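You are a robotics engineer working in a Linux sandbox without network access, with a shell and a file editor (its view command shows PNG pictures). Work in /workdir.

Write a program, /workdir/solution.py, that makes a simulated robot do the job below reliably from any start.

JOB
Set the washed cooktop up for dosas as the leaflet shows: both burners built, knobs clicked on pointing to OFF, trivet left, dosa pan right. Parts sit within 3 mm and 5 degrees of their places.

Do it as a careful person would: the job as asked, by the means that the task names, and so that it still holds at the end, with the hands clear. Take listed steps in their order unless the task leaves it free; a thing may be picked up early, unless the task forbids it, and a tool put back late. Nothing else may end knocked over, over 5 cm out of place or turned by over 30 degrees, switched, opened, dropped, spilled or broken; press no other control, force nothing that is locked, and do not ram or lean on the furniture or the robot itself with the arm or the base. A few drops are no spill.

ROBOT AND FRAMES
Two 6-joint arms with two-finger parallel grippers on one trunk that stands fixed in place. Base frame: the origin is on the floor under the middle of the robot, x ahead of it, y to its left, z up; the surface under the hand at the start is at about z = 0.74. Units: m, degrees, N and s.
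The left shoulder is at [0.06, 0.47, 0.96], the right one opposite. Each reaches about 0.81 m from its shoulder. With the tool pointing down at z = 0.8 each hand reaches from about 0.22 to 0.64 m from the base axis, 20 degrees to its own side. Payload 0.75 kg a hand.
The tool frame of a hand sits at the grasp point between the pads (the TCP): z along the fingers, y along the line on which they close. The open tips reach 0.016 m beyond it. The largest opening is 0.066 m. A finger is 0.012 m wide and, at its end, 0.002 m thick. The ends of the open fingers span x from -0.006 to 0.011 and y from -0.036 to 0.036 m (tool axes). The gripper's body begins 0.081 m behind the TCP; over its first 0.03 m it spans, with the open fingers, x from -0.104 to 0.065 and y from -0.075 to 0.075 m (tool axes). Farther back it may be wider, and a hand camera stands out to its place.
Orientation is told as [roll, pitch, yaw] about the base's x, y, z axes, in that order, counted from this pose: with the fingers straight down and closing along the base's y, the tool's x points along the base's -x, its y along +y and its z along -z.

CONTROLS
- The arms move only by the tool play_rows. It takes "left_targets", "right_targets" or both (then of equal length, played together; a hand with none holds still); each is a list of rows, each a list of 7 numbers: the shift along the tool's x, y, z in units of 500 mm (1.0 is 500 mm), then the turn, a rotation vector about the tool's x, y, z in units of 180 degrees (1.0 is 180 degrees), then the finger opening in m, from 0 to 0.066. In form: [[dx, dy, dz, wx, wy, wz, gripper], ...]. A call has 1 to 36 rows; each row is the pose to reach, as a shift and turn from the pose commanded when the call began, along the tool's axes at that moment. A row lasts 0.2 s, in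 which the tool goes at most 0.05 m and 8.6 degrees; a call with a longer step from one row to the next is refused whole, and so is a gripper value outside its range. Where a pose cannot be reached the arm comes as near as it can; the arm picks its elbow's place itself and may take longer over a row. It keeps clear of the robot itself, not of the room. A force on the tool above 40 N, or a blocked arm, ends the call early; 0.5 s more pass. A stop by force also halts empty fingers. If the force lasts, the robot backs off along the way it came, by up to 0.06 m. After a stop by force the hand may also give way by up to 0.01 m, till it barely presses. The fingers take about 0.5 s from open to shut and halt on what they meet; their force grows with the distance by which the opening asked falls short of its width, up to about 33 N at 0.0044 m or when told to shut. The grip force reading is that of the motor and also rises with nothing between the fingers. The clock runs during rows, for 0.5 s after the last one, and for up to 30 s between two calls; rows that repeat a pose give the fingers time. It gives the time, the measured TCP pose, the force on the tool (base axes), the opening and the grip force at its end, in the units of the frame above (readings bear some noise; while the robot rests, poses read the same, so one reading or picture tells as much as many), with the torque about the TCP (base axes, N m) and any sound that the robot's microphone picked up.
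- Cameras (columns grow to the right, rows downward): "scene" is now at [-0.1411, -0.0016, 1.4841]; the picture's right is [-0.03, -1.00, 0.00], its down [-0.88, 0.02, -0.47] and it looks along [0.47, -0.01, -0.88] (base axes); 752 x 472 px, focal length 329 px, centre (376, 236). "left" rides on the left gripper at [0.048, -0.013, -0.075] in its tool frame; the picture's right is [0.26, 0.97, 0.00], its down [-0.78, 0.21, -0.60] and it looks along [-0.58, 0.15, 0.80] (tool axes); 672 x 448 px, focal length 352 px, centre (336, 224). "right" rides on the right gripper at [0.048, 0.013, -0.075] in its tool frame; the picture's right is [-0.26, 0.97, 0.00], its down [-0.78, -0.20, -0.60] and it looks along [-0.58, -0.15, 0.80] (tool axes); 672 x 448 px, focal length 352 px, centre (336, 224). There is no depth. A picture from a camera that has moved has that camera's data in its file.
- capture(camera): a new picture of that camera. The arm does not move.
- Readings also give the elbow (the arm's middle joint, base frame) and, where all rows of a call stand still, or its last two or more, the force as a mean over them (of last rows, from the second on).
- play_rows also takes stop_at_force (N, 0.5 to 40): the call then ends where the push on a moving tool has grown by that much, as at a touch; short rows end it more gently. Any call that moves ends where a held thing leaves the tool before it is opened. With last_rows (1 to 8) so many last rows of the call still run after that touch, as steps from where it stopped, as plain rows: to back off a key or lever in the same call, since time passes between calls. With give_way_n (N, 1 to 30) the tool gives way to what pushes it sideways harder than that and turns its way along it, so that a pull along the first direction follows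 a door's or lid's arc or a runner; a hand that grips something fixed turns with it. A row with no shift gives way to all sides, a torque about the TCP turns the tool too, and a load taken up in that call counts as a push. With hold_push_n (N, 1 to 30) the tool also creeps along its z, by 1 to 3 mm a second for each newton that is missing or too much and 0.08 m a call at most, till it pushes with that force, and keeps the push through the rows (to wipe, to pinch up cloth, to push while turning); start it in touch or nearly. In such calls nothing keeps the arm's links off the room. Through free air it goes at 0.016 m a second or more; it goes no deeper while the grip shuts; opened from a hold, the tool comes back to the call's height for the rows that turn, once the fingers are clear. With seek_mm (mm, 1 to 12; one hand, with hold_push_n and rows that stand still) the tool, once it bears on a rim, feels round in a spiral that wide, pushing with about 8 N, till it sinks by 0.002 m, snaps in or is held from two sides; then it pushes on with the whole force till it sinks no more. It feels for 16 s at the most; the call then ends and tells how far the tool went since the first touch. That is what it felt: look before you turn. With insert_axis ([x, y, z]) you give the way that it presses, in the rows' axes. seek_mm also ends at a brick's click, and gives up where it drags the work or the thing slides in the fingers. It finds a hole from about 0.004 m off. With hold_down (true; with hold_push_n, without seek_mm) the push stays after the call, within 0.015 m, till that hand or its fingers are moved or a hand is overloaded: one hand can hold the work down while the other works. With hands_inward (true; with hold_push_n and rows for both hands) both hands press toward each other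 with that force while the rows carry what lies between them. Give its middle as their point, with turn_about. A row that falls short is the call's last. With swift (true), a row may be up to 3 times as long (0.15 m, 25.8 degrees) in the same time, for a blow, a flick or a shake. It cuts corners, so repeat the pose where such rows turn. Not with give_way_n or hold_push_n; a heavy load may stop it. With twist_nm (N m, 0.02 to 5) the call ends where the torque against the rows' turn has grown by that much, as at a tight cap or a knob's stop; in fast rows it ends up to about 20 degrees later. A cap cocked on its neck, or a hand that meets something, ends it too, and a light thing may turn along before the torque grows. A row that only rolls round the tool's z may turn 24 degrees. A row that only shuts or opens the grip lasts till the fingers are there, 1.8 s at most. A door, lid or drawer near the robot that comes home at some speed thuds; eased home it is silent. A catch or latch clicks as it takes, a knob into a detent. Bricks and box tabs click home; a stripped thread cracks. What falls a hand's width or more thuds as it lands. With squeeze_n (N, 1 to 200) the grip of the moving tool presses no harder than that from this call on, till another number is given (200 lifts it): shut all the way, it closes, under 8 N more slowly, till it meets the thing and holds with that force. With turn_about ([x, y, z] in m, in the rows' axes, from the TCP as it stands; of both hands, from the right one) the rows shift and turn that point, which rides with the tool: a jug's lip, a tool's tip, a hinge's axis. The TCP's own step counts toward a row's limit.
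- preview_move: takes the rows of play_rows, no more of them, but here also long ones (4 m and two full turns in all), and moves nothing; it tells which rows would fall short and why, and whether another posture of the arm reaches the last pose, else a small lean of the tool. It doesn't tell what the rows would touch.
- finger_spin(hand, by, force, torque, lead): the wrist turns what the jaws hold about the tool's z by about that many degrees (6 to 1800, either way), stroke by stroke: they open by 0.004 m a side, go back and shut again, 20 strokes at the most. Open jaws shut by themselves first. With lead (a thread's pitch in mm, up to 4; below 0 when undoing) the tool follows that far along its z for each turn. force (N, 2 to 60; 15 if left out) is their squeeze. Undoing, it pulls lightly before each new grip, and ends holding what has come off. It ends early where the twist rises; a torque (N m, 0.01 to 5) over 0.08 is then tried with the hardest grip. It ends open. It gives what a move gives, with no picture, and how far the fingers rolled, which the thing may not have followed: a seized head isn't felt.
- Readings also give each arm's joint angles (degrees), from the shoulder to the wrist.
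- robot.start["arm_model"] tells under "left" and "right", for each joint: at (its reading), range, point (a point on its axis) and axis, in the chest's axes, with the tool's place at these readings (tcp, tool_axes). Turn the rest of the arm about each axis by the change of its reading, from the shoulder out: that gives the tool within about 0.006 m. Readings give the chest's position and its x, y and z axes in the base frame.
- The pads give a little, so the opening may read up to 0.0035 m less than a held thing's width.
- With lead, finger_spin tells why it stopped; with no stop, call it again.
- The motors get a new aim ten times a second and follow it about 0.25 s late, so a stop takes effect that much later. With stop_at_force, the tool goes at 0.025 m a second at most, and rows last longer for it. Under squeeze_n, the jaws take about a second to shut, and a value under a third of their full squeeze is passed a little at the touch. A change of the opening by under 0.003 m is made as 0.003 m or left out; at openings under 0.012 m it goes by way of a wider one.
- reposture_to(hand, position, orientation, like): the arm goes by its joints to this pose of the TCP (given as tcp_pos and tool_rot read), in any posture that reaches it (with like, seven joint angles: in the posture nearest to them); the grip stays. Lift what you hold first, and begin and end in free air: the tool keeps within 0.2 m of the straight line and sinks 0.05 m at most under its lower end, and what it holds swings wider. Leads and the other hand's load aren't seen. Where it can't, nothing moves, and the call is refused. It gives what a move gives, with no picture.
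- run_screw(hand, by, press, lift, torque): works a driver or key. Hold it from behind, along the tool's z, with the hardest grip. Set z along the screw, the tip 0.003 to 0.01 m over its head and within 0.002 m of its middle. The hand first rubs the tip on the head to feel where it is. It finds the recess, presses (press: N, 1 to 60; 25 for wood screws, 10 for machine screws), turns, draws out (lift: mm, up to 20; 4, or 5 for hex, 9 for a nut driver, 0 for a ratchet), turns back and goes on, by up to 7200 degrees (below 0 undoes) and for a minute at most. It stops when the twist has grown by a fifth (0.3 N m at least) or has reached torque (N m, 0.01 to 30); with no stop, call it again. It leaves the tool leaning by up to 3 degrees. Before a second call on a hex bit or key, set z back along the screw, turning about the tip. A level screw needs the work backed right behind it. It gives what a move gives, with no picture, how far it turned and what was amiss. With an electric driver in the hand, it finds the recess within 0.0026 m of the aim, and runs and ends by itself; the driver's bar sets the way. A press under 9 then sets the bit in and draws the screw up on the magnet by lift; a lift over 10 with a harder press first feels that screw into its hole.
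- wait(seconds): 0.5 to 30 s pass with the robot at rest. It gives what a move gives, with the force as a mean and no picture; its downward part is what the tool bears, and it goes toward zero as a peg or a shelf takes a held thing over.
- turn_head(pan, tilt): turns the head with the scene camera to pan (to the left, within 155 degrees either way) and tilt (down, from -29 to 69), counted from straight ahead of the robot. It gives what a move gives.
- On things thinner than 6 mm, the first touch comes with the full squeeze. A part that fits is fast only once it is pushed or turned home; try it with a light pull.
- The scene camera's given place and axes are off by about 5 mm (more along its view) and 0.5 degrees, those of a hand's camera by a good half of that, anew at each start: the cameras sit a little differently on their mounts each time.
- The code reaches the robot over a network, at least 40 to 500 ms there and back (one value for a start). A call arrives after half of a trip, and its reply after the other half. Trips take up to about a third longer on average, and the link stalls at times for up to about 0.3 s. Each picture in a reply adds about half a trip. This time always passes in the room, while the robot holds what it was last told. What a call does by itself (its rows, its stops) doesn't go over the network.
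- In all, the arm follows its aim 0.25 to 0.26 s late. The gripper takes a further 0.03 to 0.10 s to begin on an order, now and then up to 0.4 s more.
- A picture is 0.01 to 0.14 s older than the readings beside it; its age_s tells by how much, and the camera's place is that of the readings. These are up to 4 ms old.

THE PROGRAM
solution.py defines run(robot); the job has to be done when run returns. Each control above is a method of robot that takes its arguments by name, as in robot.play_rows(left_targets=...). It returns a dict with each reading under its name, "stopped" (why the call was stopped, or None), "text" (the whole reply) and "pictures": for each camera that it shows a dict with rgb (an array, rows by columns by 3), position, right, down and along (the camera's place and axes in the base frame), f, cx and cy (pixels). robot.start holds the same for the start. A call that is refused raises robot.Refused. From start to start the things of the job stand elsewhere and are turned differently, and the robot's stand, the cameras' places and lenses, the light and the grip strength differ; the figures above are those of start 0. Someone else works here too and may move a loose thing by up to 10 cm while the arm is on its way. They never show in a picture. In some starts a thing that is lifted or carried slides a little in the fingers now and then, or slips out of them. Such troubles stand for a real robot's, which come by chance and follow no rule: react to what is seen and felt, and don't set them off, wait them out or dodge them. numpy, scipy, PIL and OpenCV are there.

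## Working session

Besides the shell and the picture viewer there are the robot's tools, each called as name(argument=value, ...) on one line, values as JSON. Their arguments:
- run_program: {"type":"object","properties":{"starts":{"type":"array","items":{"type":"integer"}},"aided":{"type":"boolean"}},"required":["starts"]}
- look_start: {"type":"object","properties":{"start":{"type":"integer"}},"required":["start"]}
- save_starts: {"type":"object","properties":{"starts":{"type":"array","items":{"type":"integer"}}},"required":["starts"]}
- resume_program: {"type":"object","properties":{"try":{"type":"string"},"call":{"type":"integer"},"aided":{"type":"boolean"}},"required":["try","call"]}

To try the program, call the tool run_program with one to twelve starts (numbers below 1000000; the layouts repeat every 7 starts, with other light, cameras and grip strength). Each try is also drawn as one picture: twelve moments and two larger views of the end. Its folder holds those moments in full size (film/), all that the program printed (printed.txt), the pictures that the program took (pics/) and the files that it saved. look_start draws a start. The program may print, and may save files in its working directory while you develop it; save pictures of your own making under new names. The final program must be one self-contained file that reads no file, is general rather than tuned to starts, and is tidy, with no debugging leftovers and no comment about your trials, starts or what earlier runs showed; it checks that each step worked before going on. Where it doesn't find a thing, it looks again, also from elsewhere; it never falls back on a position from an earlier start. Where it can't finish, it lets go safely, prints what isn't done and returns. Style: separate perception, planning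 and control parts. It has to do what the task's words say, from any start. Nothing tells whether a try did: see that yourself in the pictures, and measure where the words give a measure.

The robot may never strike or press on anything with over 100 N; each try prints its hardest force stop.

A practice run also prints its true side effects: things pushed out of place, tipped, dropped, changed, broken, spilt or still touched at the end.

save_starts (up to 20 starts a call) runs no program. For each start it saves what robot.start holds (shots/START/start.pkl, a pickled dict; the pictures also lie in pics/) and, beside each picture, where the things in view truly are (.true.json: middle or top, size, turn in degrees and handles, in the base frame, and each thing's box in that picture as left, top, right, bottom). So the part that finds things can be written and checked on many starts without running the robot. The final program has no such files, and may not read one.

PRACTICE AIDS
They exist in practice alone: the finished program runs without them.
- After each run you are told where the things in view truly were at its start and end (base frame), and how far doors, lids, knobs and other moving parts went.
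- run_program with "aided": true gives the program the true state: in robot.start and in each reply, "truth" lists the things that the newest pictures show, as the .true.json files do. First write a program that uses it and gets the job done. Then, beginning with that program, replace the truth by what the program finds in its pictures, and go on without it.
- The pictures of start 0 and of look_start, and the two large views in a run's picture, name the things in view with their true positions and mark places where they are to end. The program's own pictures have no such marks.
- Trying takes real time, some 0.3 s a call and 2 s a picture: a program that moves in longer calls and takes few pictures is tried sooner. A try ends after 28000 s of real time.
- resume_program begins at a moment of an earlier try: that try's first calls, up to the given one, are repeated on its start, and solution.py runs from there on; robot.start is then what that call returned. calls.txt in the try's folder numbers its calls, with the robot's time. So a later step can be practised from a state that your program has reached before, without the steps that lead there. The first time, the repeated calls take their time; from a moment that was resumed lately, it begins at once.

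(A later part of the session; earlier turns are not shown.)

```bash
cd /workdir; cat dev/p9_arm.py dev/pa_looks.py
```

```text
from p8b_pan import *  #dev

# ======================================================================================
# Control 1: moving the soft arms.
# ======================================================================================

JOINT_STIFFNESS = np.array([0.75, 4.6, 4.0, 0.6, 1.1, 0.18])  # N m a degree
LOAD_FRICTION = np.array([0, 0.44, 0.44, 0, 0, 0])  # of what a load adds to the torque
STILL = np.array([0.07, 0.1, 0.12, 0.06, 0.06, 0.15])  # degrees; a joint that has less to go is left at rest
STRETCHED = 68  # degrees at the elbow
FAST, CARRY, SLOW, CREEP = 0.035, 0.026, 0.010, 0.004  # m a row


class Setback(Exception):
    """A step didn't go as planned; it may be tried again."""


class Link:
    """The robot's controls, with the newest readings and the sounds that were heard."""

    def __init__(self, robot):
        self.robot, self.readings, self.sounds = robot, robot.start, ""

    def call(self, control, **arguments):
        reply = getattr(self.robot, control)(**arguments)
        log_call(control, arguments, reply)  #dev
        self.sounds += str(reply.get("heard", ""))
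        if "left_tcp_pos" in reply:
            self.readings = reply
        return reply

    def capture(self, camera):
        return Picture(self.call("capture", camera=camera)["pictures"][camera])


class Arm:
    """Leads each joint's aim ahead of where it is to be, by its sag and its friction."""

    def __init__(self, link, hand):
        self.link, self.hand, self.name = link, hand, hand.name
        self.aim = read_tool(link.readings, self.name)
        self.opening = OPEN
        self.load = 0.0
        self.bias, self.extra_friction, self.last_ways = np.zeros((3, 6))

    @property
    def joints(self):
        return self.hand.linkage.joints(read_tool(self.link.readings, self.name))

    @property
    def tool(self):
        return self.hand.tool(self.joints)

    @property
    def gap(self):
        return self.link.readings[self.name + "_finger_gap"]

    def reposture(self, tool):
        angles = Rotation.from_matrix(tool[:3, :3] @ FINGERS_DOWN).as_euler("xyz", degrees=True)
        like = np.insert(self.hand.linkage.joints(tool), 2, 0)
        try:
            reply = self.link.call("reposture_to", hand=self.name, position=tool[:3, 3].tolist(),
                                   orientation=angles.tolist(), like=like.tolist())
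            self.aim = read_tool(reply, self.name) if reply["stopped"] else tool
        except self.link.robot.Refused:
            log("REFUSED reposture")  #dev
            self.aim = read_tool(self.link.readings, self.name)

    def halt(self):
        """After a stop the robot aims at a pose that it doesn't tell; this makes it aim where the arm is."""
        self.load = max(self.load, 0.0)
        self.reposture(self.hand.linkage.tool(self.joints + self.lead(self.joints, np.zeros(6))))

    def row(self, aim):
        return [*(difference(self.aim, aim) / np.repeat([0.5, np.pi], 3)).tolist(), self.opening]

    def yielding(self, joints, force):
        """How far the joints give under a force at the TCP."""
        return self.hand.linkage.jacobian(joints).T @ force / DEG / JOINT_STIFFNESS

    def lead(self, joints, ways):
        """How far the aim has to be ahead of joints that move these ways (1, -1, or 0 at rest). In a stretched arm
        the shoulder's friction would read as a large force, unless the resting elbow leans the same way."""
        if joints[2] < STRETCHED and self.load > 3 and ways[2] == 0:
            ways = ways + [0, 0, 0.5 * ways[1], 0, 0, 0]
        give = self.yielding(joints, self.load * UP) if self.load else np.zeros(6)
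        friction = joint_friction(joints) + self.extra_friction + (self.load > 0) * LOAD_FRICTION * np.abs(give)
        return ways * friction - gravity_sag(joints) + self.bias + give

    def aims_along(self, path):
        """The aims that take the joints along a path. At the end they let up, so that the joints don't creep on."""
        ways, aims = np.zeros(6), []
        for index, joints in enumerate(path):
            ahead = path[index:] - joints
            moves = np.abs(ahead) > STILL
            ways = np.where(moves.any(0), np.sign(ahead[moves.argmax(0), range(6)]), ways)
            if index == 0:
                aims.append(joints + self.lead(joints, 0.6 * ways))
            aims.append(joints + self.lead(joints, ways))
        self.last_ways = ways
        aims += [aims[-1], aims[-1], path[-1] + self.lead(path[-1], 0 * ways)]
        return [self.hand.linkage.tool(aim) for aim in aims]

    def learn(self, wanted):
        """Takes what a free move fell short by into the next one."""
        short = (wanted - self.joints) * np.abs(self.last_ways)
        log("  short", wanted - self.joints, self.last_ways.astype(int), "bias", self.bias, "fr", self.extra_friction)  #dev
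        self.bias = np.clip(self.bias + short - 0.8 * np.clip(short, -0.5, 0.5), -2, 2)
        self.extra_friction = np.clip(self.extra_friction + 0.1 * np.clip(short, -0.5, 0.5) * self.last_ways, -0.2, 0.4)

    def follow(self, legs, pace, **options):
        follow({self: legs}, pace, **options)

    def glide(self, target, pace, **options):
        self.follow([straight(self.hand, self.tool, target)], pace, **options)

    def settle(self, target, point=(0, 0, 0), tolerance=1.0 * MM, height_tolerance=4 * MM, tries=5):
        """Corrects until a point of the tool is at its place, by the nimble wrist alone where that will do."""
        allowed = np.array([tolerance, tolerance, height_tolerance, 1.5 * DEG, 1.5 * DEG, 0.7 * DEG])

        def miss(joints):
            tool = self.hand.tool(joints)
            return np.r_[apply(tool, point) - apply(target, point),
                         turn_vector(tool[:3, :3] @ target[:3, :3].T)] / allowed

        stuck = 0
        for _ in range(tries):
            joints = self.joints
            log("  settle", miss(joints) * allowed / U6)  #dev
            if norm(miss(joints)[:2]) < 1 and np.abs(miss(joints)).max() < 1:
                return
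            goal = improved(joints, miss, [3, 4, 5])
            if np.abs(miss(goal)).max() < 0.75:
                self.follow([np.array([joints, goal])], CREEP)
            else:
                self.glide(target, CREEP)
            stuck += norm((miss(self.joints) * allowed)[:3]) > max(4 * MM, 0.75 * norm((miss(joints) * allowed)[:3]))
            if stuck == 2:
                raise Setback("the hand is blocked")
        log("  settle gave up", miss(self.joints) * allowed / U6)  #dev

    def relax(self):
        """Stops pressing or bearing, and stays where it is."""
        self.load = 0.0
        self.glide(self.tool, CREEP, free=False)

    def set_opening(self, opening, rows=3, **options):
        self.opening = float(np.clip(opening, 0, OPEN))
        return play({self: [self.aim] * rows}, **options)


def play(moves, **options):
    """Plays rows that take each arm through its aims, in calls of the allowed length. Tells why they stopped, if so."""
    steps, previous = [], [arm.aim for arm in moves]
    for aims in zip(*moves.values()):
        strides = [difference(first, last) for first, last in zip(previous, aims)]
        count = 1 + int(max(max(norm(stride[:3]) / 0.048, norm(stride[3:]) / (8.3 * DEG)) for stride in strides))
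        steps += [[first @ nudge(stride * (index + 1) / count) for first, stride in zip(previous, strides)]
                  for index in range(count)]
        previous = aims
    link = next(iter(moves)).link
    for first in range(0, len(steps), 36):
        chunks = dict(zip(moves, zip(*steps[first:first + 36])))
        rows = {arm.name + "_targets": [arm.row(aim) for aim in chunk] for arm, chunk in chunks.items()}
        reply = link.call("play_rows", **rows, **options)
        for arm, chunk in chunks.items():
            arm.aim = chunk[-1]
            if reply["stopped"] or "hold_push_n" in options:
                arm.halt()
        if reply["stopped"]:
            return reply["stopped"]
    return None


def paced(arms, legs, pace):
    """The joints of legs that these arms go together, one set a row, starting and ending gently."""
    lengths = []
    for arm, leg in zip(arms, legs):
        tools = [arm.hand.linkage.tool(joints) for joints in leg]
        steps = [difference(first, last) for first, last in zip(tools, tools[1:])]
        lengths.append([max(norm(step[:3]), 0.27 * norm(step[3:]), 1e-9) for step in steps])
    rows = np.r_[0, np.cumsum(np.max(lengths, axis=0))] / pace
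    count = int(np.ceil(rows[-1] + min(rows[-1], 2)))
    speeds = np.minimum(np.minimum(np.arange(count) + 1, count - np.arange(count)), 3)
    marks = np.cumsum(speeds) / speeds.sum() * rows[-1]
    return [np.array([np.interp(marks, rows, column) for column in leg.T]).T for leg in legs]


def follow(routes, pace, free=True, **options):
    """Moves each arm along its legs of joints. The move is `free` if nothing holds the hands back."""
    if any(leg is None for legs in routes.values() for leg in legs):
        raise Setback("a pose is out of reach")
    stages = [paced(routes, legs, pace) for legs in zip(*routes.values()) if np.ptp(legs, axis=1).max() > 0.01]
    paths = {arm: np.vstack([arm.joints] + [stage[index] for stage in stages]) for index, arm in enumerate(routes)}
    if stopped := play({arm: arm.aims_along(path) for arm, path in paths.items()}, **options):
        raise Setback(stopped)
    for arm, path in paths.items() if free else ():
        arm.learn(path[-1])
from p9_arm import *  #dev

# ======================================================================================
# Control 2: looking.
# ======================================================================================


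class Crew:
    """Both arms and the cameras, working on one picture of the world."""
    HEAD_TILT = 52
    # Poses over the cooktop for calibrating a hand: x, y toward its own side, z, tilt, spin.
    CALIBRATION = ((-0.13, 0.165, 0.10, 5, -100), (-0.13, 0.165, 0.10, 5, -15), (-0.15, 0.0, 0.12, 25, 0),
                   (-0.13, 0.165, 0.10, 5, 75), (-0.12, 0.02, 0.13, 32, 155), (-0.02, 0.135, 0.13, 35, 155))
    SURVEY = ((0.3, 0), (0.3, -0.24), (0.3, 0.24), (0.32, -0.48), (0.32, 0.48), (0.63, 0.42), (0.63, -0.42),
              (0.25, 0.1), (0.25, -0.1), (0.55, 0.1), (0.55, -0.2), (0.45, -0.62), (0.45, 0.6))

    def __init__(self, robot, shapes):
        self.link = Link(robot)
        self.world = World(robot.start, shapes)
        self.arms = [Arm(self.link, hand) for hand in self.world.hands.values()]
        self.seated, self.clicked, self.last_seen = set(), set(), {}

    def arm_of(self, hand):
        return next(arm for arm in self.arms if arm.hand is hand)

    def rest_pose(self, arm):
        return pose((0.28, 0.52 * arm.hand.side, 1.08), tool_facing(0, 0, 0))

    def travel(self, arm, target, carried=None, without=(), pace=FAST):
        for other in self.arms:
            if other is not arm:
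                self.park(other)
        self.take_route(arm, target, carried, without, pace)

    def take_route(self, arm, target, carried=None, without=(), pace=FAST):
        legs = route(arm.hand, Relief(self.world, without), arm.tool, target, carried)
        if legs is None:
            raise Setback("there is no clear way")
        arm.follow(legs, pace)

    def park(self, arm):
        if norm(arm.tool[:3, 3] - self.rest_pose(arm)[:3, 3]) > 0.06:
            self.take_route(arm, self.rest_pose(arm))

    def snap(self, arm):
        return self.world.view(self.link.capture(arm.name), arm.hand, arm.gap)

    def overview(self):
        for arm in self.arms:
            self.park(arm)
        return self.world.view(self.link.capture("scene"), self.world.head)

    def find_cooktop(self):
        for arm in self.arms:
            arm.reposture(self.rest_pose(arm))
        for tilt in (self.HEAD_TILT, self.HEAD_TILT - 8, self.HEAD_TILT + 8):
            self.link.call("turn_head", pan=0, tilt=tilt)
            view = self.world.view(self.link.capture("scene"), self.world.head)
            self.world.put(self.world.cooktop, flat_pose(0.61, -0.03, 0.835), spread((40, 40, 3), (0.05, 0.05, 3)))
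            if self.world.observe(view, self.world.cooktop):
                return view
        raise Setback("the cooktop is not in sight")

    def calibrate(self, arm):
        """Finds the camera's seat and the joints' offsets from several looks at the cooktop."""
        hand, pictures = arm.hand, []
        for x, y, z, tilt, spin in self.CALIBRATION:
            point = apply(self.world.cooktop.pose, (x, y * hand.side, z))
            tool = pose(point, tool_facing(heading_to(hand, point), tilt, spin * hand.side))
            if joint_margin(hand.joints_for(tool)) > 0:
                self.travel(arm, tool)
                pictures.append(self.link.capture(arm.name))
        if len(pictures) < 3 or not hand.find_mount(pictures, arm.gap):
            raise Setback("a hand camera can't be calibrated")
        world = self.world
        pictures.sort(key=lambda picture: -world.match(world.view(picture, hand, arm.gap), world.cooktop))
        fits = [world.observe(world.view(picture, hand, arm.gap), world.cooktop, 1.3) for picture in pictures]
        log("calibrated", arm.name, hand.errors[:8], self.world.cooktop.pose[:3, 3] / MM)  #dev
        if sum(fit is not None for fit in fits) < 3:
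            raise Setback("an arm can't be calibrated")

    def get_bearings(self, arm):
        """A new view, with the cooktop and the burners' cups taken in."""
        view = self.snap(arm)
        self.world.observe(view, self.world.cooktop)
        for part in self.seated:
            if type(part.shape) in (Cup, Crown) and self.world.share_in_sight(view, part) > 0.5:
                self.world.observe(view, part)
        return view

    def inspect(self, point, distance=0.32, elevation=80, heading=None):
        """A view of a point through the hand camera that gets there best."""
        relief = Relief(self.world)
        arms = sorted(self.arms, key=lambda arm: norm(arm.hand.linkage.shoulder - point))
        for arm, farther in product(arms, (0, 0.05, 0.1)):
            for tool in viewpoints(arm.hand, relief, point, distance + farther, elevation, heading)[:3]:
                if route(arm.hand, relief, arm.tool, tool) is not None:
                    arm.opening = OPEN
                    self.travel(arm, tool)
                    return self.get_bearings(arm)
        raise Setback("a place can't be looked at")

    def spot(self, view, part):
        """Finds a part where it is expected, or close by."""
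        if self.world.observe(view, part):
            return True
        wider = slack(part.pose, (6, 2, 5), 7) if part.holder else leeway(part.shape, (9, 9, 1), 1, 7)
        self.world.loosen(part, wider)
        if self.world.observe(view, part, strictness=1.1):
            log("WIDER", part.shape.name, 0); log_truth(self, part, "wider")  #dev
            return True
        self.world.loosen(part, -wider)
        return False

    def verify(self, part):
        """Looks down on a part that has been let go. If it isn't there, it may have come to rest askew."""
        top = apply(part.pose, part.shape.height * UP)
        views = []
        for distance, elevation in ((0.14 + part.shape.radius, 90), (0.3, 70)):
            views.append(self.inspect(top, distance, elevation))
            if self.world.observe(views[-1], part):
                return
        self.world.loosen(part, leeway(part.shape, (10, 10, 5), 6, 10))
        if not all([self.world.observe(view, part) for view in views]):
            self.miss(part)
            raise Setback(f"the {part.shape.name} is not where it was put")

    def review(self, view):
        """Follows the loose parts that lie in plain sight; those that aren't there count as missing."""
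        for part in self.world.parts:
            if part.pose is not None and part.holder is None and part not in self.seated:
                if self.world.share_in_sight(view, part) > 0.7 and not self.spot(view, part):
                    self.miss(part)

    def miss(self, part):
        log("MISSING", part.shape.name, part.pose[:3, 3] / MM)  #dev
        self.last_seen[part], part.pose, part.holder = part.pose[:3, 3], None, None

    def missing(self):
        return [part for part in self.world.parts if part.pose is None]

    def survey(self):
        """Looks for missing parts: where they were last seen, from the head, and then all over the table."""
        for part, point in list(self.last_seen.items()):
            for heading in (None, 90, -90):
                if part.pose is None:
                    point = np.r_[point[:2], floors(self.world, point[None])]
                    discover(self.world, self.inspect(point, elevation=80 if heading is None else 65, heading=heading), point)
        self.last_seen.clear()
        if self.missing():
            discover(self.world, self.overview())
        for x, y in self.SURVEY:
            if self.missing():
                view = self.inspect(np.array([x, y, self.world.table_height]))
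                self.review(view)
                discover(self.world, view)
```

```bash
cd /workdir; cat dev/pb_hands.py dev/pd_job.py
```

```text
from pa_looks import *  #dev

# ======================================================================================
# Control 3: taking a part and putting it down with one hand.
# ======================================================================================

HOVER = {Cup: 0.037, Tray: 0.012, Crown: 0.015, Knob: 0.016, Support: 0.014, Trivet: 0.012}
WEIGHT = {Cup: 1.0, Tray: 0.5, Crown: 1.0, Knob: 0.2, Support: 2.3, Trivet: 1.5}
USUAL_PLAY, PLAY = ((1.5, 1.5, 2), (3, 4, 4)), {Tray: ((1.5, 0.5, 1.2), (1.2, 3, 3))}  # of a part in a grip
LIGHT_SQUEEZE, FULL_SQUEEZE = 16, 200
ROCKING_PUSH, KNOB_PUSHES = 9, (16, 23, 28, 33)


class Handler(Crew):
    def confirm(self, arm, part, either_way=False):
        """Makes sure that the part lies where it was thought to and, if asked, the same way round."""
        view, shape = self.snap(arm), part.shape
        if not self.spot(view, part):
            self.miss(part)
            raise Setback(f"the {shape.name} is not where it was")
        if either_way and shape.period and type(shape) is not Pan:
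            found = sight(view, shape, part.pose, self.world.mask_for(view, part))
            if abs(wrap(yaw_of(found.pose) - yaw_of(part.pose), shape.period)) > 10:
                self.world.put(part, found.pose, leeway(shape, (4, 4, 1), 0.5, 4))
                self.spot(view, part)
                raise Setback(f"the {shape.name} is turned another way")

    def approach(self, arm, part, grip):
        """Comes to a stop just short of the grip, looking at the part on the way."""
        def stance(back):
            return backed(part.pose @ grip.taking[0], back)

        relief = Relief(self.world, [part])
        backs = [back for back in (FAR, 0.08) if joint_margin(arm.hand.joints_for(stance(back))) > 0
                 and all(room(relief, stance(share * back), OPEN) > 0.005 for share in (1, 0.7))]
        arm.opening = OPEN if backs else grip.opening
        for back in backs[:1]:
            self.travel(arm, stance(back))
            self.confirm(arm, part, either_way=True)
            arm.opening = grip.opening
            arm.glide(stance(NEAR), CARRY)
        if not backs:
            self.travel(arm, stance(NEAR))
        self.confirm(arm, part, either_way=not backs)
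        if np.isinf(stance_cost(arm.hand, Relief(self.world, [part]), part.pose @ grip.taking, grip.opening)):
            raise Setback("there is no room for the grip")
        arm.settle(stance(NEAR), FINGERTIP, tolerance=1.5 * MM)

    def reach_in(self, arm, tool):
        arm.glide(shifted(tool, -1.5 * MM * UP), SLOW, free=False)
        log("at grip", difference(tool, arm.tool) / U6, "dz", (arm.tool - tool)[2, 3] / MM)  #dev
        if difference(tool, arm.tool)[2] < -4.5 * MM:
            raise Setback("the fingers have met something")

    def holds(self, arm, grip):
        return arm.opening == 0 and abs(arm.gap - grip.width) < min(6 * MM, 0.5 * grip.width)

    def check_hold(self, arm, grip):
        if not self.holds(arm, grip):
            raise Setback("the grip doesn't hold")

    def rock(self, arm, part, grip):
        """Grips lightly with the fingertips pressed on the table, and rocks through the grip's poses."""
        self.reach_in(arm, part.pose @ grip.taking[0])
        arm.load = -ROCKING_PUSH
        arm.glide(shifted(part.pose @ grip.taking[0], -2 * MM * UP), CREEP, free=False)
        arm.set_opening(0, rows=6, squeeze_n=LIGHT_SQUEEZE)
        log("rock from", difference(part.pose @ grip.taking[0], arm.tool) / U6, arm.gap / MM)  #dev
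        self.check_hold(arm, grip)
        start = shifted(arm.tool, -MM * UP) @ inverse(grip.taking[0])
        arm.follow([leg_through(arm.hand, start @ grip.taking)], 1.5 * CREEP, free=False)
        log("rocked", difference(part.pose @ grip.taking[-1], arm.tool) / U6, arm.gap / MM)  #dev

    def take(self, arm, part, grip):
        world = self.world
        self.approach(arm, part, grip)
        log_truth(self, part, "before")  #dev
        if len(grip.taking) > 1:
            self.rock(arm, part, grip)
            held = inverse(grip.holding)
        else:
            self.reach_in(arm, part.pose @ grip.holding)
            held = inverse(arm.tool) @ part.pose
        arm.set_opening(0, rows=4, squeeze_n=FULL_SQUEEZE)
        log("gap", arm.gap / MM, self.link.readings[arm.name + "_gripper_force"])  #dev
        self.check_hold(arm, grip)
        aside = way_out(Relief(world, [part]), part.shape, part.pose)
        world.put(part, held, slack(held, *PLAY.get(type(part.shape), USUAL_PLAY)), arm.hand)
        arm.load = WEIGHT[type(part.shape)]
        log("aside", aside / MM)  #dev
        steps = [0 * UP, EASE, aside + 2 * MM * UP, aside + 0.028 * UP]
        arm.follow([leg_through(arm.hand, [shifted(arm.tool, step) for step in steps])], SLOW)
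        self.check_hold(arm, grip)
        self.spot(self.snap(arm), part)
        log("gap", arm.gap / MM, "in hand", difference(inverse(grip.holding), part.pose) / U6, self.link.readings[arm.name + "_contact_force"])  #dev
        log_truth(self, part, "lifted")  #dev

    def look(self, arm, part):
        return self.spot(self.get_bearings(arm), part)

    def put(self, arm, part, seat, grip):
        """Brings the held part to a seat (in the cooktop's frame) and lets go of it."""
        world, kind = self.world, type(part.shape)
        touching = seat @ grip.leaving[0] @ inverse(grip.holding)

        def stance(height):
            return shifted(world.cooktop.pose @ touching, height * UP) @ inverse(part.pose)

        self.travel(arm, stance(HOVER[kind] + 0.02), carried=part, pace=CARRY)
        world.loosen(part, slack(part.pose, (1, 0.3, 0.7), (0.7, 3, 1)))
        self.look(arm, part)
        log("gap", arm.gap / MM, "in hand", difference(inverse(grip.holding), part.pose) / U6, self.link.readings[arm.name + "_contact_force"])  #dev
        arm.glide(stance(HOVER[kind]), SLOW)
        world.loosen(part, slack(part.pose, 0.3, 0.3))
        self.look(arm, part)
        self.check_hold(arm, grip)
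        log_truth(self, part, "hover")  #dev
        if kind is Knob and abs(seat[0, 3] - Cooktop.DIAL_X) < MM:
            self.thread(arm, part, stance)
            self.click(arm, part, KNOB_PUSHES if grip.width < 0.02 else ())
        elif kind in (Support, Trivet):
            self.lay(arm, part, stance(0))
        else:
            self.land(arm, part, stance, grip)
        self.snap(arm); log_truth(self, part, "down")  #dev
        self.let_go(arm, part, seat, grip)

    def land(self, arm, part, stance, grip):
        kind = type(part.shape)
        arm.settle(stance(HOVER[kind]), part.pose[:3, 3])
        landing = stance(-2 * MM) @ inverse(grip.leaving[0]) @ grip.leaving
        arm.follow([leg_through(arm.hand, [arm.tool, *landing])], SLOW if kind is Cup else CREEP, free=False)
        log("down", (arm.tool @ part.pose - landing[-1] @ part.pose)[:3, 3] / MM - 2 * UP, difference(landing[-1], arm.tool)[3:] / DEG, self.link.readings[arm.name + "_contact_force"])  #dev
        if (arm.tool @ part.pose - landing[-1] @ part.pose)[2, 3] > 9 * MM:
            raise Setback(f"the {part.shape.name} doesn't go down")
        arm.relax()

    def lay(self, arm, part, tool):
        """Holds the part true just over its seat, so that it settles straight down when the fingers open."""
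        target = shifted(tool, 2.5 * MM * UP)
        arm.glide(target, CREEP, free=False)
        arm.settle(target, part.pose[:3, 3], tolerance=0.7 * MM, height_tolerance=2 * MM, tries=6)
        log("laid", (arm.tool @ part.pose - tool @ part.pose)[:3, 3] / MM, difference(tool, arm.tool)[3:] / DEG)  #dev

    def thread(self, arm, knob, stance):
        """Lowers a knob over its spindle, feeling round for it if need be, and turns it true."""
        def on_spindle():
            log("thread", (arm.tool @ knob.pose - stance(0) @ knob.pose)[:3, 3] / MM, yaw_of(arm.tool @ inverse(stance(0))), self.link.readings[arm.name + "_contact_force"])  #dev
            return (arm.tool @ knob.pose - stance(0) @ knob.pose)[2, 3] < 6.5 * MM

        arm.settle(stance(HOVER[Knob]), knob.pose[:3, 3], tolerance=0.6 * MM)
        self.link.sounds = ""
        arm.glide(stance(7 * MM), CREEP, free=False)
        arm.load = -4
        arm.glide(stance(2 * MM), CREEP, free=False)
        if not on_spindle():
            play({arm: [arm.aim] * 2}, hold_push_n=9, seek_mm=5, insert_axis=(-arm.aim[2, :3]).tolist())
        if not on_spindle():
            raise Setback("the knob doesn't go onto its spindle")
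        self.world.loosen(knob, slack(knob.pose, 0.7, 2))
        self.look(arm, knob)
        self.turn_true(arm, knob, stance(0) @ knob.pose)
        on_spindle()  #dev

    def turn_true(self, arm, knob, goal):
        """Turns a knob about its spindle until it points as the goal does."""
        for _ in range(3):
            where = arm.tool @ knob.pose
            angle = wrap(yaw_of(goal) - yaw_of(where))
            log("turn true", angle, self.link.readings[arm.name + "_wrist_torque"])  #dev
            if abs(angle) < 1:
                return
            arm.glide(hinge(where[:3, 3], rot_z(angle)) @ arm.tool, CREEP, free=False)

    def click(self, arm, knob, pushes=KNOB_PUSHES):
        """Pushes a knob down, harder each time, until it is heard to snap on."""
        tool = arm.tool
        for push in pushes:
            if "snap" in self.link.sounds or "click" in self.link.sounds:
                break
            arm.load = -push
            arm.glide(shifted(tool, -MM * UP), CREEP, free=False)
            self.link.call("wait", seconds=0.5)
            log("press", push, (arm.tool - tool)[:3, 3] / MM, self.link.readings[arm.name + "_contact_force"], self.link.sounds)  #dev
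        if "snap" in self.link.sounds or "click" in self.link.sounds:
            self.clicked.add(knob)
        arm.relax()

    def let_go(self, arm, part, seat, grip):
        self.expect_at(part, seat)
        arm.set_opening(grip.opening, rows=4, squeeze_n=FULL_SQUEEZE)
        arm.load = 0.0
        arm.glide(backed(arm.tool, NEAR), SLOW)

    def expect_at(self, part, seat):
        self.world.put(part, self.world.cooktop.pose @ seat, leeway(part.shape, (3, 3, 0.6), 0.6, 3))

    def adjust(self, arm, part, seat, grip):
        """Corrects a part by what it was seen to be off from above. The slanting view from the grip is less true,
        so it only tells how far the part has been moved since."""
        world, kind = self.world, type(part.shape)
        correction = world.cooktop.pose @ seat @ inverse(part.pose)
        self.approach(arm, part, grip)
        self.reach_in(arm, part.pose @ grip.holding)
        world.loosen(part, leeway(part.shape, 2, 1, 1))
        self.spot(self.snap(arm), part)
        goal, held = correction @ part.pose, inverse(arm.tool) @ part.pose
        log_truth(self, part, "before")  #dev
        arm.set_opening(0, rows=4, squeeze_n=FULL_SQUEEZE)
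        self.check_hold(arm, grip)
        world.put(part, held, slack(held, *USUAL_PLAY), arm.hand)
        if kind is not Knob:
            arm.load = WEIGHT[kind]
            arm.glide(shifted(arm.tool, 5 * MM * UP), CREEP, free=False)
        self.spot(self.snap(arm), part)
        log("gap", arm.gap / MM, "moved in hand", difference(held, part.pose) / U6); log_truth(self, part, "lifted")  #dev
        if kind is Knob:
            self.link.sounds = ""
            self.turn_true(arm, part, goal)
            self.click(arm, part, () if part in self.clicked else KNOB_PUSHES)
        else:
            self.lay(arm, part, goal @ inverse(part.pose))
        self.snap(arm); log_truth(self, part, "down")  #dev
        self.let_go(arm, part, seat, grip)

    def centre(self, arm, tray, seat, grip):
        """Pushes a tray to the middle of its well, backward and then forward, with the open fingers in its hole."""
        off = (inverse(self.world.cooktop.pose) @ tray.pose - seat)[:3, 3] * [1, 1, 0]
        aimed = shifted(seat, -0.25 * off)

        def stance(shift=0):
            return self.world.cooktop.pose @ aimed @ shifted(grip.holding, shift)

        arm.opening = OPEN
        self.travel(arm, backed(stance(), NEAR))
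        self.get_bearings(arm)
        arm.settle(backed(stance(), NEAR), FINGERTIP)
        self.reach_in(arm, stance())
        ahead = unit((grip.taking[1] - grip.taking[0])[:3, 3])
        for way, spare in ((-ahead, 0), (ahead, MM)):
            for share in (0.7, 0.9, 1, 1):
                here = inverse(self.world.cooktop.pose @ aimed) @ arm.tool
                gone, stroke = (here - grip.holding)[:3, 3], centring_stroke(here, way) - spare
                if stroke > 0.8 * MM:
                    level = shifted(here, -gone[2] / 2 * UP)
                    arm.glide(stance((gone @ way + share * (centring_stroke(level, way) - spare)) * way + gone[2] / 2 * UP), CREEP)
                here = inverse(self.world.cooktop.pose @ aimed) @ arm.tool; log("stroke", way @ ahead, "spare", centring_stroke(here, way) / MM, "along", (here - grip.holding)[:3, 3] @ ahead / MM, "aside", (here - grip.holding)[:3, 3] @ np.cross(UP, ahead) / MM, "z", (here - grip.holding)[2, 3] / MM)  #dev
            self.snap(arm); log_truth(self, tray, "stroke"); log("ahead", ahead, "seat", (self.world.cooktop.pose @ seat)[:3, 3] / MM)  #dev
        arm.glide(stance(), CREEP)
        arm.glide(backed(stance(), NEAR), SLOW)
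        self.expect_at(tray, seat)

    def back_off(self, arm):
        """Opens the hand, after lowering what it still holds onto whatever is under it, and draws it back."""
        for part in self.world.parts:
            if part.holder is arm.hand:
                if arm.gap > 2 * MM:
                    drop = Relief(self.world).above(apply(arm.tool @ part.pose, part.shape.skin), 0).min()
                    arm.glide(shifted(arm.tool, -max(drop, 0) * UP), SLOW, free=False)
                part.pose = arm.tool @ part.pose
                self.miss(part)
        arm.load, arm.bias = 0.0, np.zeros(6)
        if arm.opening == 0:
            arm.set_opening(arm.gap + 0.012, squeeze_n=FULL_SQUEEZE)
        if Relief(self.world).above(apply(arm.tool, FINGERTIP), 0.02) < 0.02:
            arm.glide(backed(arm.tool, 0.03), SLOW)
from pc_pan import *  #dev

# ======================================================================================
# The job.
# ======================================================================================


@dataclass(eq=False)
class Place:
    """Where the leaflet wants a part: on which side (1 is left), and its pose in the cooktop's frame."""
    kind: type
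    side: int
    x: float
    z: float
    yaw: float
    part: Thing = None

    @property
    def seat(self):
        return flat_pose(self.x, self.side * Cooktop.BURNER_Y, self.z, self.yaw)

    @property
    def name(self):
        return ("left " if self.side > 0 else "right ") + self.kind.name


def leaflet():
    """The places in the leaflet's order."""
    steps = ((Cup, (1, -1), 0, -0.0699, 0), (Tray, (1, -1), 0, -0.0109, 0), (Crown, (1, -1), 0, -0.004, 0),
             (Knob, (1, -1), Cooktop.DIAL_X, 0.004, 0), (Support, (-1, 1), 0, 0.001, 45),
             (Trivet, (1,), 0, 0.0283, -90), (Pan, (-1,), 0, 0.0323, -65))
    return [Place(kind, side, x, z, yaw) for kind, sides, x, z, yaw in steps for side in sides]


class Cook(PanHandler):
    TRIES = 10
    STOPOVER_X = -0.148

    def __init__(self, robot):
        self.places = leaflet()
        super().__init__(robot, [place.kind() for place in sorted(self.places, key=lambda place: -place.kind().radius)])

    def misfit(self, place):
        """How far the part is from its place, as a share of what the job allows."""
        miss, period = inverse(self.world.cooktop.pose @ place.seat) @ place.part.pose, place.kind.period
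        yaw = wrap(yaw_of(miss), period) if period else 0
        return max(norm(miss[:3, 3]) / (3 * MM), lean_of(miss) / 5, abs(yaw) / 5)

    def choose(self, place):
        """The free part of the right kind that lies farthest to the place's side."""
        free = [part for part in self.world.parts if type(part.shape) is place.kind and part not in self.seated]
        if any(part.pose is None for part in free):
            self.survey()
        free = [part for part in free if part.pose is not None]
        if not free:
            raise Setback(f"no {place.kind.name} is to be found")
        near = [part for part in free if norm((part.pose - self.world.cooktop.pose @ place.seat)[:2, 3]) < 0.03]
        return near[0] if near else max(free, key=lambda part: place.side * part.pose[1, 3])

    def aim_for(self, place):
        """The place's pose. A support has to go down round its tray, so it meets that halfway."""
        goal = self.world.cooktop.pose @ place.seat
        if place.kind is Support:
            tray = next(other.part for other in self.places if other.kind is Tray and other.side == place.side)
            return shifted(goal, (tray.pose - goal)[:3, 3] * [0.5, 0.5, 0])
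        return goal

    def bring(self, place):
        """Makes one move that brings the part to its place, or nearer to it."""
        part, cooktop = place.part, self.world.cooktop.pose
        period, goal = part.shape.period, self.aim_for(place)
        if place.kind is Pan:
            return (self.adjust_pan if part.pose[2, 3] > cooktop[2, 3] else self.move_pan)(part, goal)
        stopovers = [cooktop @ flat_pose(self.STOPOVER_X, 0, 0, yaw) for yaw in range(0, period or 1, max(15, period // 12))]
        in_place = self.misfit(place) < 2.7 and place.kind not in (Cup, Crown)
        move = plan_adjustment(self.world, part, goal) if in_place else plan_move(self.world, part, goal, stopovers)
        if move is None:
            raise Setback(f"no grip on the {part.shape.name} is in reach")
        arm, seat = self.arm_of(move.hand), inverse(cooktop) @ move.goal
        log("=====", place.name, arm.name, "adjust" if in_place else "", "tilt", 180 - lean_of(move.grip.taking[0]), 180 - lean_of(move.grip.leaving[0]), "w", move.grip.width / MM, "cost", move.cost, "goal", seat[:3, 3] / MM, yaw_of(seat))  #dev
        if in_place:
            (self.centre if place.kind is Tray else self.adjust)(arm, part, seat, move.grip)
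        else:
            self.take(arm, part, move.grip)
            self.deliver(arm, part, seat, move.grip)

    def deliver(self, arm, part, seat, grip):
        """Puts the held part on its seat, trying again while the hand still has it."""
        for _ in range(3):
            try:
                return self.put(arm, part, seat, grip)
            except Setback as setback:
                log("SETBACK in put", setback, arm.gap / MM)  #dev
                if part.holder is None:
                    raise
                self.link.call("wait", seconds=0.5)
                if not self.holds(arm, grip):
                    if norm((arm.tool @ part.pose - self.world.cooktop.pose @ seat)[:3, 3]) > 0.03:
                        raise
                    return self.let_go(arm, part, seat, grip)
                arm.load = WEIGHT[type(part.shape)]
                arm.glide(shifted(arm.tool, 0.02 * UP), SLOW)
                self.world.loosen(part, slack(part.pose, 2, 4))
        raise Setback(f"the {part.shape.name} doesn't go onto its place")

    def fill(self, place):
        """Works on a place until its part is seen to sit there; tells whether it does."""
        corrections = 4 if place.kind in (Cup, Crown) else 0
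        for _ in range(self.TRIES):
            try:
                place.part = self.choose(place)
                if self.misfit(place) < (15 if place.kind is Pan else 4):
                    self.verify(place.part)
                    log_misfit(self, place)  #dev
                    if self.misfit(place) < min(0.65 + 0.06 * corrections, 0.88) and (
                            place.kind is not Knob or place.part in self.clicked):
                        self.seated.add(place.part)
                        return True
                    corrections += 1
                self.bring(place)
            except Setback as setback:
                log("SETBACK", setback)  #dev
                for arm in self.arms:
                    self.back_off(arm)
        return False

    def set_up(self):
        self.find_cooktop()
        for arm in self.arms:
            self.calibrate(arm)
        self.survey()

    def work(self):
        for place in self.places:
            checkpoint(self)  #dev
            if place.part not in self.seated and not self.fill(place):
                break
        for arm in self.arms:
            self.park(arm)
```

```bash
cd /workdir; cat dev/pc_pan.py dev/drv.py dev/e7.py; grep -nE "STOP|MISFIT|Setback|SETBACK" runs/061_start5/log.txt | cut -c1-250
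```

```text
from pb_hands import *  #dev

# ======================================================================================
# Control 4: moving the pan.
# ======================================================================================

PAN_SHARES = {"left": 8.9, "right": 6.1}  # N, of its weight
PAN_PLAY = spread((6, 6, 3), (3, 2, 4))  # in the fingers


def borne_pose(holds):
    """Where the pan is by the arms that hold it: their grips fix a line in it, their turns the roll about that."""
    inner, outer = (np.array([apply(tool, FINGERTIP) for tool in tools])
                    for tools in (holds.values(), [arm.tool for arm in holds]))
    axes = Rotation.from_matrix([(arm.tool @ inverse(hold))[:3, :3] for arm, hold in holds.items()]).mean().as_matrix()
    axes = turn(np.cross(unit(axes @ (inner[1] - inner[0])), unit(outer[1] - outer[0]))) @ axes
    return pose(outer.mean(0) - axes @ inner.mean(0), axes)


class PanHandler(Handler):
    def expect_pan(self, pan, where, shift_mm=6, turn_deg=3):
        self.world.put(pan, where, spread(shift_mm, turn_deg))

    def spot_pan(self, view, pan):
        """Its outline half fits at several poses close together, so the best of those is taken."""
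        as_expected = self.world.match(view, pan)
        self.world.loosen(pan, PAN_PLAY)
        if self.world.match(view, pan) < as_expected + 0.06:
            self.world.loosen(pan, -PAN_PLAY)
        return self.world.observe(view, pan)

    def choose_ear(self, pan, yaw):
        """Both ears look alike: counts the one that lies nearer to this yaw as the pan's x."""
        if abs(wrap(yaw_of(pan.pose) - yaw)) > 90:
            self.world.put(pan, pan.pose @ flat_pose(0, 0, 0, 180), leeway(pan.shape, (1, 1, 1), 0.5, 1))

    def drag(self, arm, pan, grip, path):
        """Leads the pan over the table by its rim. Where it is seen to lag, the hand aims farther."""
        self.approach(arm, pan, grip)
        self.reach_in(arm, pan.pose @ grip.holding)
        arm.set_opening(0, rows=4, squeeze_n=FULL_SQUEEZE)
        log("rim gap", arm.gap / MM)  #dev
        self.check_hold(arm, grip)
        hold, goal = inverse(pan.pose) @ arm.tool, path[-1]
        path = [pan.pose, *path[1:]]
        for _ in range(3):
            arm.follow([leg_through(arm.hand, [arm.tool] + [step @ hold for step in path[1:]])], 1.5 * SLOW, free=False)
            self.check_hold(arm, grip)
            end = arm.tool @ inverse(hold)
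            self.world.put(pan, flat_pose(*end[:2, 3], pan.pose[2, 3], yaw_of(end)), leeway(pan.shape, (8, 8, 1), 0.5, 5))
            seen = self.spot(self.snap(arm), pan)
            log("wanted", goal[:3, 3] / MM, yaw_of(goal), "got", pan.pose[:3, 3] / MM, yaw_of(pan.pose), seen); log_truth(self, pan, "dragged")  #dev
            lag = (goal - pan.pose)[:3, 3] * [1, 1, 0]
            if not seen or norm(lag) < 7 * MM or not at_launch(self.world, goal):
                break
            path = sliding(end, shifted(path[-1], lag))
        arm.relax()
        self.world.loosen(pan, leeway(pan.shape, (3, 3, 0.1), 0.1, 3))
        arm.set_opening(grip.opening)
        arm.glide(backed(arm.tool, NEAR), CARRY)
        self.verify(pan)

    def fetch(self, arm, pan):
        """Drags the pan to the mouth of the lane."""
        for _ in range(6):
            self.choose_ear(pan, LAUNCH_YAW)
            log("pan at", pan.pose[:3, 3] / MM, yaw_of(pan.pose)); log_truth(self, pan, "fetch")  #dev
            if at_launch(self.world, pan.pose):
                return
            plan = plan_drag(self.world, pan)
            if plan is None:
                break
            self.drag(arm, pan, *plan)
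        raise Setback("the pan can't be brought within reach of both hands")

    def lead_ear(self, arm, steps):
        for load, stage in groupby(steps, key=lambda step: step[0]):
            arm.load = load
            tools = [tool for _, tool in stage]
            arm.follow([leg_through(arm.hand, [arm.tool, *tools])], SLOW, free=False)
            log("reared", arm.gap / MM, (arm.tool - tools[-1])[:3, 3] / MM, difference(tools[-1], arm.tool)[3:] / DEG, self.link.readings[arm.name + "_contact_force"])  #dev
            self.check_pinches(arm)

    def pinch_ear(self, arm, pan, grip):
        self.approach(arm, pan, grip)
        arm.glide(pan.pose @ grip.taking[0], SLOW, free=False)
        log("at ear", difference(pan.pose @ grip.taking[0], arm.tool) / U6)  #dev
        arm.set_opening(0, rows=6, squeeze_n=FULL_SQUEEZE)
        log("ear gap", arm.gap / MM)  #dev
        self.check_pinches(arm)

    def pinch_rim(self, arm, pan):
        """Pinches the rim of the pan that the other hand holds, after a look from where its outline shows well."""
        def stance(back):
            return backed(pan.pose @ RIM_GRIP.holding, back)

        arm.opening = OPEN
        if lean_of(pan.pose) > 30:
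            for tool in viewpoints(arm.hand, Relief(self.world), pan.pose[:3, 3], 0.36, 55, -150)[:20:7]:
                self.take_route(arm, tool)
                if self.spot_pan(self.get_bearings(arm), pan):
                    break
            else:
                raise Setback("the pan is not where it should stand")
            log_truth(self, pan, "vantage")  #dev
        self.take_route(arm, stance(FAR if lean_of(pan.pose) > 30 else NEAR))
        arm.opening = RIM_GRIP.opening
        arm.glide(stance(NEAR), SLOW)
        self.spot_pan(self.snap(arm), pan)
        log_truth(self, pan, "join")  #dev
        arm.glide(stance(0.025), SLOW)
        arm.settle(stance(0.025), FINGERTIP, tolerance=1.5 * MM)
        arm.glide(stance(0), SLOW, free=False)
        log("at rim", difference(stance(0), arm.tool) / U6)  #dev
        arm.set_opening(0, rows=4, squeeze_n=FULL_SQUEEZE)
        log("rim gap", arm.gap / MM)  #dev
        self.check_hold(arm, RIM_GRIP)

    def stand_up(self, pan):
        """Stands the pan in the lane, with both hands on it. If that fails, it is laid down again where it was."""
        left, right = self.arms
        self.pinch_ear(right, pan, WEDGED_PINCH)
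        steps = plan_rearing(self.world, pan)
        try:
            self.lead_ear(right, steps[1:])
            self.expect_pan(pan, right.tool @ inverse(EAR_PINCH.holding), 7, 5)
            self.link.capture("scene"); log_truth(self, pan, "reared"); checkpoint(self)  #dev
            for tries_left in (2, 1, 0):
                try:
                    return self.pinch_rim(left, pan)
                except Setback as setback:
                    log("SETBACK in join", setback)  #dev
                    if left.opening == 0:
                        left.set_opening(RIM_GRIP.opening)
                    left.glide(backed(left.tool, NEAR), SLOW)
                    self.world.loosen(pan, spread(5, 3))
                    if not tries_left:
                        raise
        except Setback:
            self.miss(pan)
            if right.gap > 2 * MM:
                self.lead_ear(right, steps[nearest([tool for _, tool in steps], right.tool)::-1])
            raise

    def check_pinches(self, *arms):
        if min(arm.gap for arm in arms) < 2 * MM:
            raise Setback("the pan is not between the fingers")

    def holds_on(self, pan):
        return {arm: inverse(pan.pose) @ arm.tool for arm in self.arms}

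    def take_weight(self, pan, *shares):
        holds = self.holds_on(pan)
        for share in shares:
            for arm in self.arms:
                arm.load = share * PAN_SHARES[arm.name]
            follow({arm: [np.array([arm.joints] * 2)] for arm in self.arms}, CREEP, free=False)
        self.expect_pan(pan, borne_pose(holds), 1, 0.7)
        log_truth(self, pan, "weight")  #dev

    def bearing_leg(self, arm, tools):
        """A stretched arm under load reads a large force when its elbow works against its shoulder."""
        leg = leg_through(arm.hand, [arm.tool, *tools])
        if leg is not None and leg[0, 2] < STRETCHED and np.ptp(leg[:, 2]) < 7:
            return with_elbow_at_rest(arm.hand, leg)
        return leg

    def bear(self, pan, path, pace, free=True):
        """Moves the pan through these poses with both hands; after a stop it goes on from where it is."""
        holds = self.holds_on(pan)
        for tries_left in range(4, -1, -1):
            try:
                follow({arm: [self.bearing_leg(arm, [step @ hold for step in path])] for arm, hold in holds.items()},
                       pace, free=free)
                break
            except Setback:
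                self.check_pinches(*self.arms)
                path = path[nearest(path, borne_pose(holds)):]
                if not tries_left:
                    raise
        for arm, hold in holds.items(): log("  borne", arm.name, arm.gap / MM, (apply(arm.tool, FINGERTIP) - apply(path[-1] @ hold, FINGERTIP)) / MM, difference(path[-1] @ hold, arm.tool)[3:] / DEG, self.link.readings[arm.name + "_contact_force"], arm.joints.round(), arm.bias)  #dev
        self.check_pinches(*self.arms)
        turned = norm(difference(pan.pose, path[-1])[3:]) / DEG
        self.expect_pan(pan, borne_pose(holds), 1 + turned / 40, (1.5 + turned / 25, 0.7, 0.7))
        self.watch(pan)

    def watch(self, pan):
        """Looks at the pan in the hands, through the left camera and from the head."""
        log_truth(self, pan, "by hands")  #dev
        self.spot_pan(self.snap(self.arms[0]), pan)
        log_truth(self, pan, "by left")  #dev
        if lean_of(pan.pose) < 30:
            view = self.world.view(self.link.capture("scene"), self.world.head)
            self.world.observe(view, self.world.cooktop)
            self.world.observe(view, pan)
            log_truth(self, pan, "by scene")  #dev

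    def set_down(self, pan, goal):
        """Brings the pan true just over its goal and lowers it, until it is seen to sit there; then lets go."""
        def miss(height):
            found = difference(shifted(goal, height * UP), pan.pose)
            log("miss", height / MM, found / U6)  #dev
            return found

        for _ in range(3):
            for _ in range(5):
                self.bear(pan, [shifted(goal, 6 * MM * UP)], CREEP)
                off = miss(6 * MM)
                if norm(off[:2]) < 1.2 * MM and abs(off[2]) < 3 * MM and norm(off[3:]) < 1.5 * DEG:
                    break
            for depth in (1.5 * MM, 3 * MM, 4 * MM):
                self.bear(pan, [shifted(goal, -depth * UP)], CREEP, free=False)
                if miss(0)[2] < 1.5 * MM and lean_of(pan.pose) < 1:
                    break
            if norm(miss(0)[:2]) < 1.6 * MM:
                break
        for arm in self.arms:
            arm.bias = np.zeros(6)
        self.take_weight(pan, 0.5, 0)
        self.link.capture("scene"); log_truth(self, pan, "rest")  #dev
        for arm, grip in zip(self.arms, (RIM_GRIP, EAR_PINCH)):
            arm.opening = grip.opening
        play({arm: [arm.aim] * 3 for arm in self.arms})
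        self.world.put(pan, flat_pose(*pan.pose[:2, 3], goal[2, 3], yaw_of(pan.pose)), leeway(pan.shape, (3, 3, 0.6), 0.6, 3))
        for arm in self.arms:
            arm.glide(backed(arm.tool, NEAR), SLOW)

    def move_pan(self, pan, goal):
        self.fetch(self.arms[1], pan)
        checkpoint(self)  #dev
        self.stand_up(pan)
        checkpoint(self)  #dev
        self.take_weight(pan, 0.35, 0.7, 1)
        for path in plan_carry(pan, goal):
            self.bear(pan, path, 0.7 * SLOW)
        checkpoint(self)  #dev
        self.set_down(pan, goal)

    def adjust_pan(self, pan, goal):
        """Takes the pan up from its support again, to correct it by what it was seen to be off from above."""
        left, right = self.arms
        self.choose_ear(pan, yaw_of(goal))
        correction = goal @ inverse(pan.pose)
        self.pinch_ear(right, pan, EAR_PINCH)
        self.pinch_rim(left, pan)
        self.world.loosen(pan, leeway(pan.shape, (2, 2, 0.5), 0.5, 1))
        self.watch(pan)
        goal = flat_pose(*(correction @ pan.pose)[:2, 3], goal[2, 3], yaw_of(correction @ pan.pose))
        self.take_weight(pan, 0.5, 1)
        self.bear(pan, [shifted(pan.pose, 8 * MM * UP)], CREEP)
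        self.set_down(pan, goal)
from pd_job import *
import devlog,pickle,traceback
def main(robot,resume=None,go=None,draw=True):
    devlog.S.update(f=open('log.txt','w'),keep=True,draw=draw); pickle.dump(robot.start,open('start.pkl','wb'))
    try:
        if resume: c=devlog.resumed(robot,*resume)
        else: c=Cook(robot); c.set_up(); log('cooktop',c.world.cooktop.pose[:3,3]/MM,yaw_of(c.world.cooktop.pose))
        (go or Cook.work)(c)
    except Exception: print(traceback.format_exc()[-300:]); log(traceback.format_exc())
    log_save()
from drv import *
def go(c):
    place=c.places[-1]; pan=place.part=c.choose(place); c.move_pan(pan,c.aim_for(place))
    c.verify(pan); log_misfit(c,place)
    c.adjust_pan(pan,c.aim_for(place))
    c.verify(pan); log_misfit(c,place)
def stood(c):
    place=c.places[-1]; pan=place.part; goal=c.aim_for(place)
    c.pinch_rim(c.arms[0],pan)
    c.take_weight(pan,0.35, 0.7, 1)
    for path in plan_carry(pan, goal): c.bear(pan, path, 0.7 * SLOW)
    c.set_down(pan, goal)
    c.verify(pan); log_misfit(c,place)
    c.adjust_pan(pan,c.aim_for(place))
    c.verify(pan); log_misfit(c,place)
128:[498 1225s] MISFIT right dosa pan [ 1.96  2.74 -0.09] lean 0.467 yaw -0.448
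184:[524 1274s] STOP play_rows stopped in row 10 (left hand): the force on the tool passed its limit at 40 N (the readings are from after the stop); the commanded pose is now the measured one
236:[547 1314s] MISFIT right dosa pan [-2.25  0.33 -0.01] lean 0.483 yaw -0.173
```

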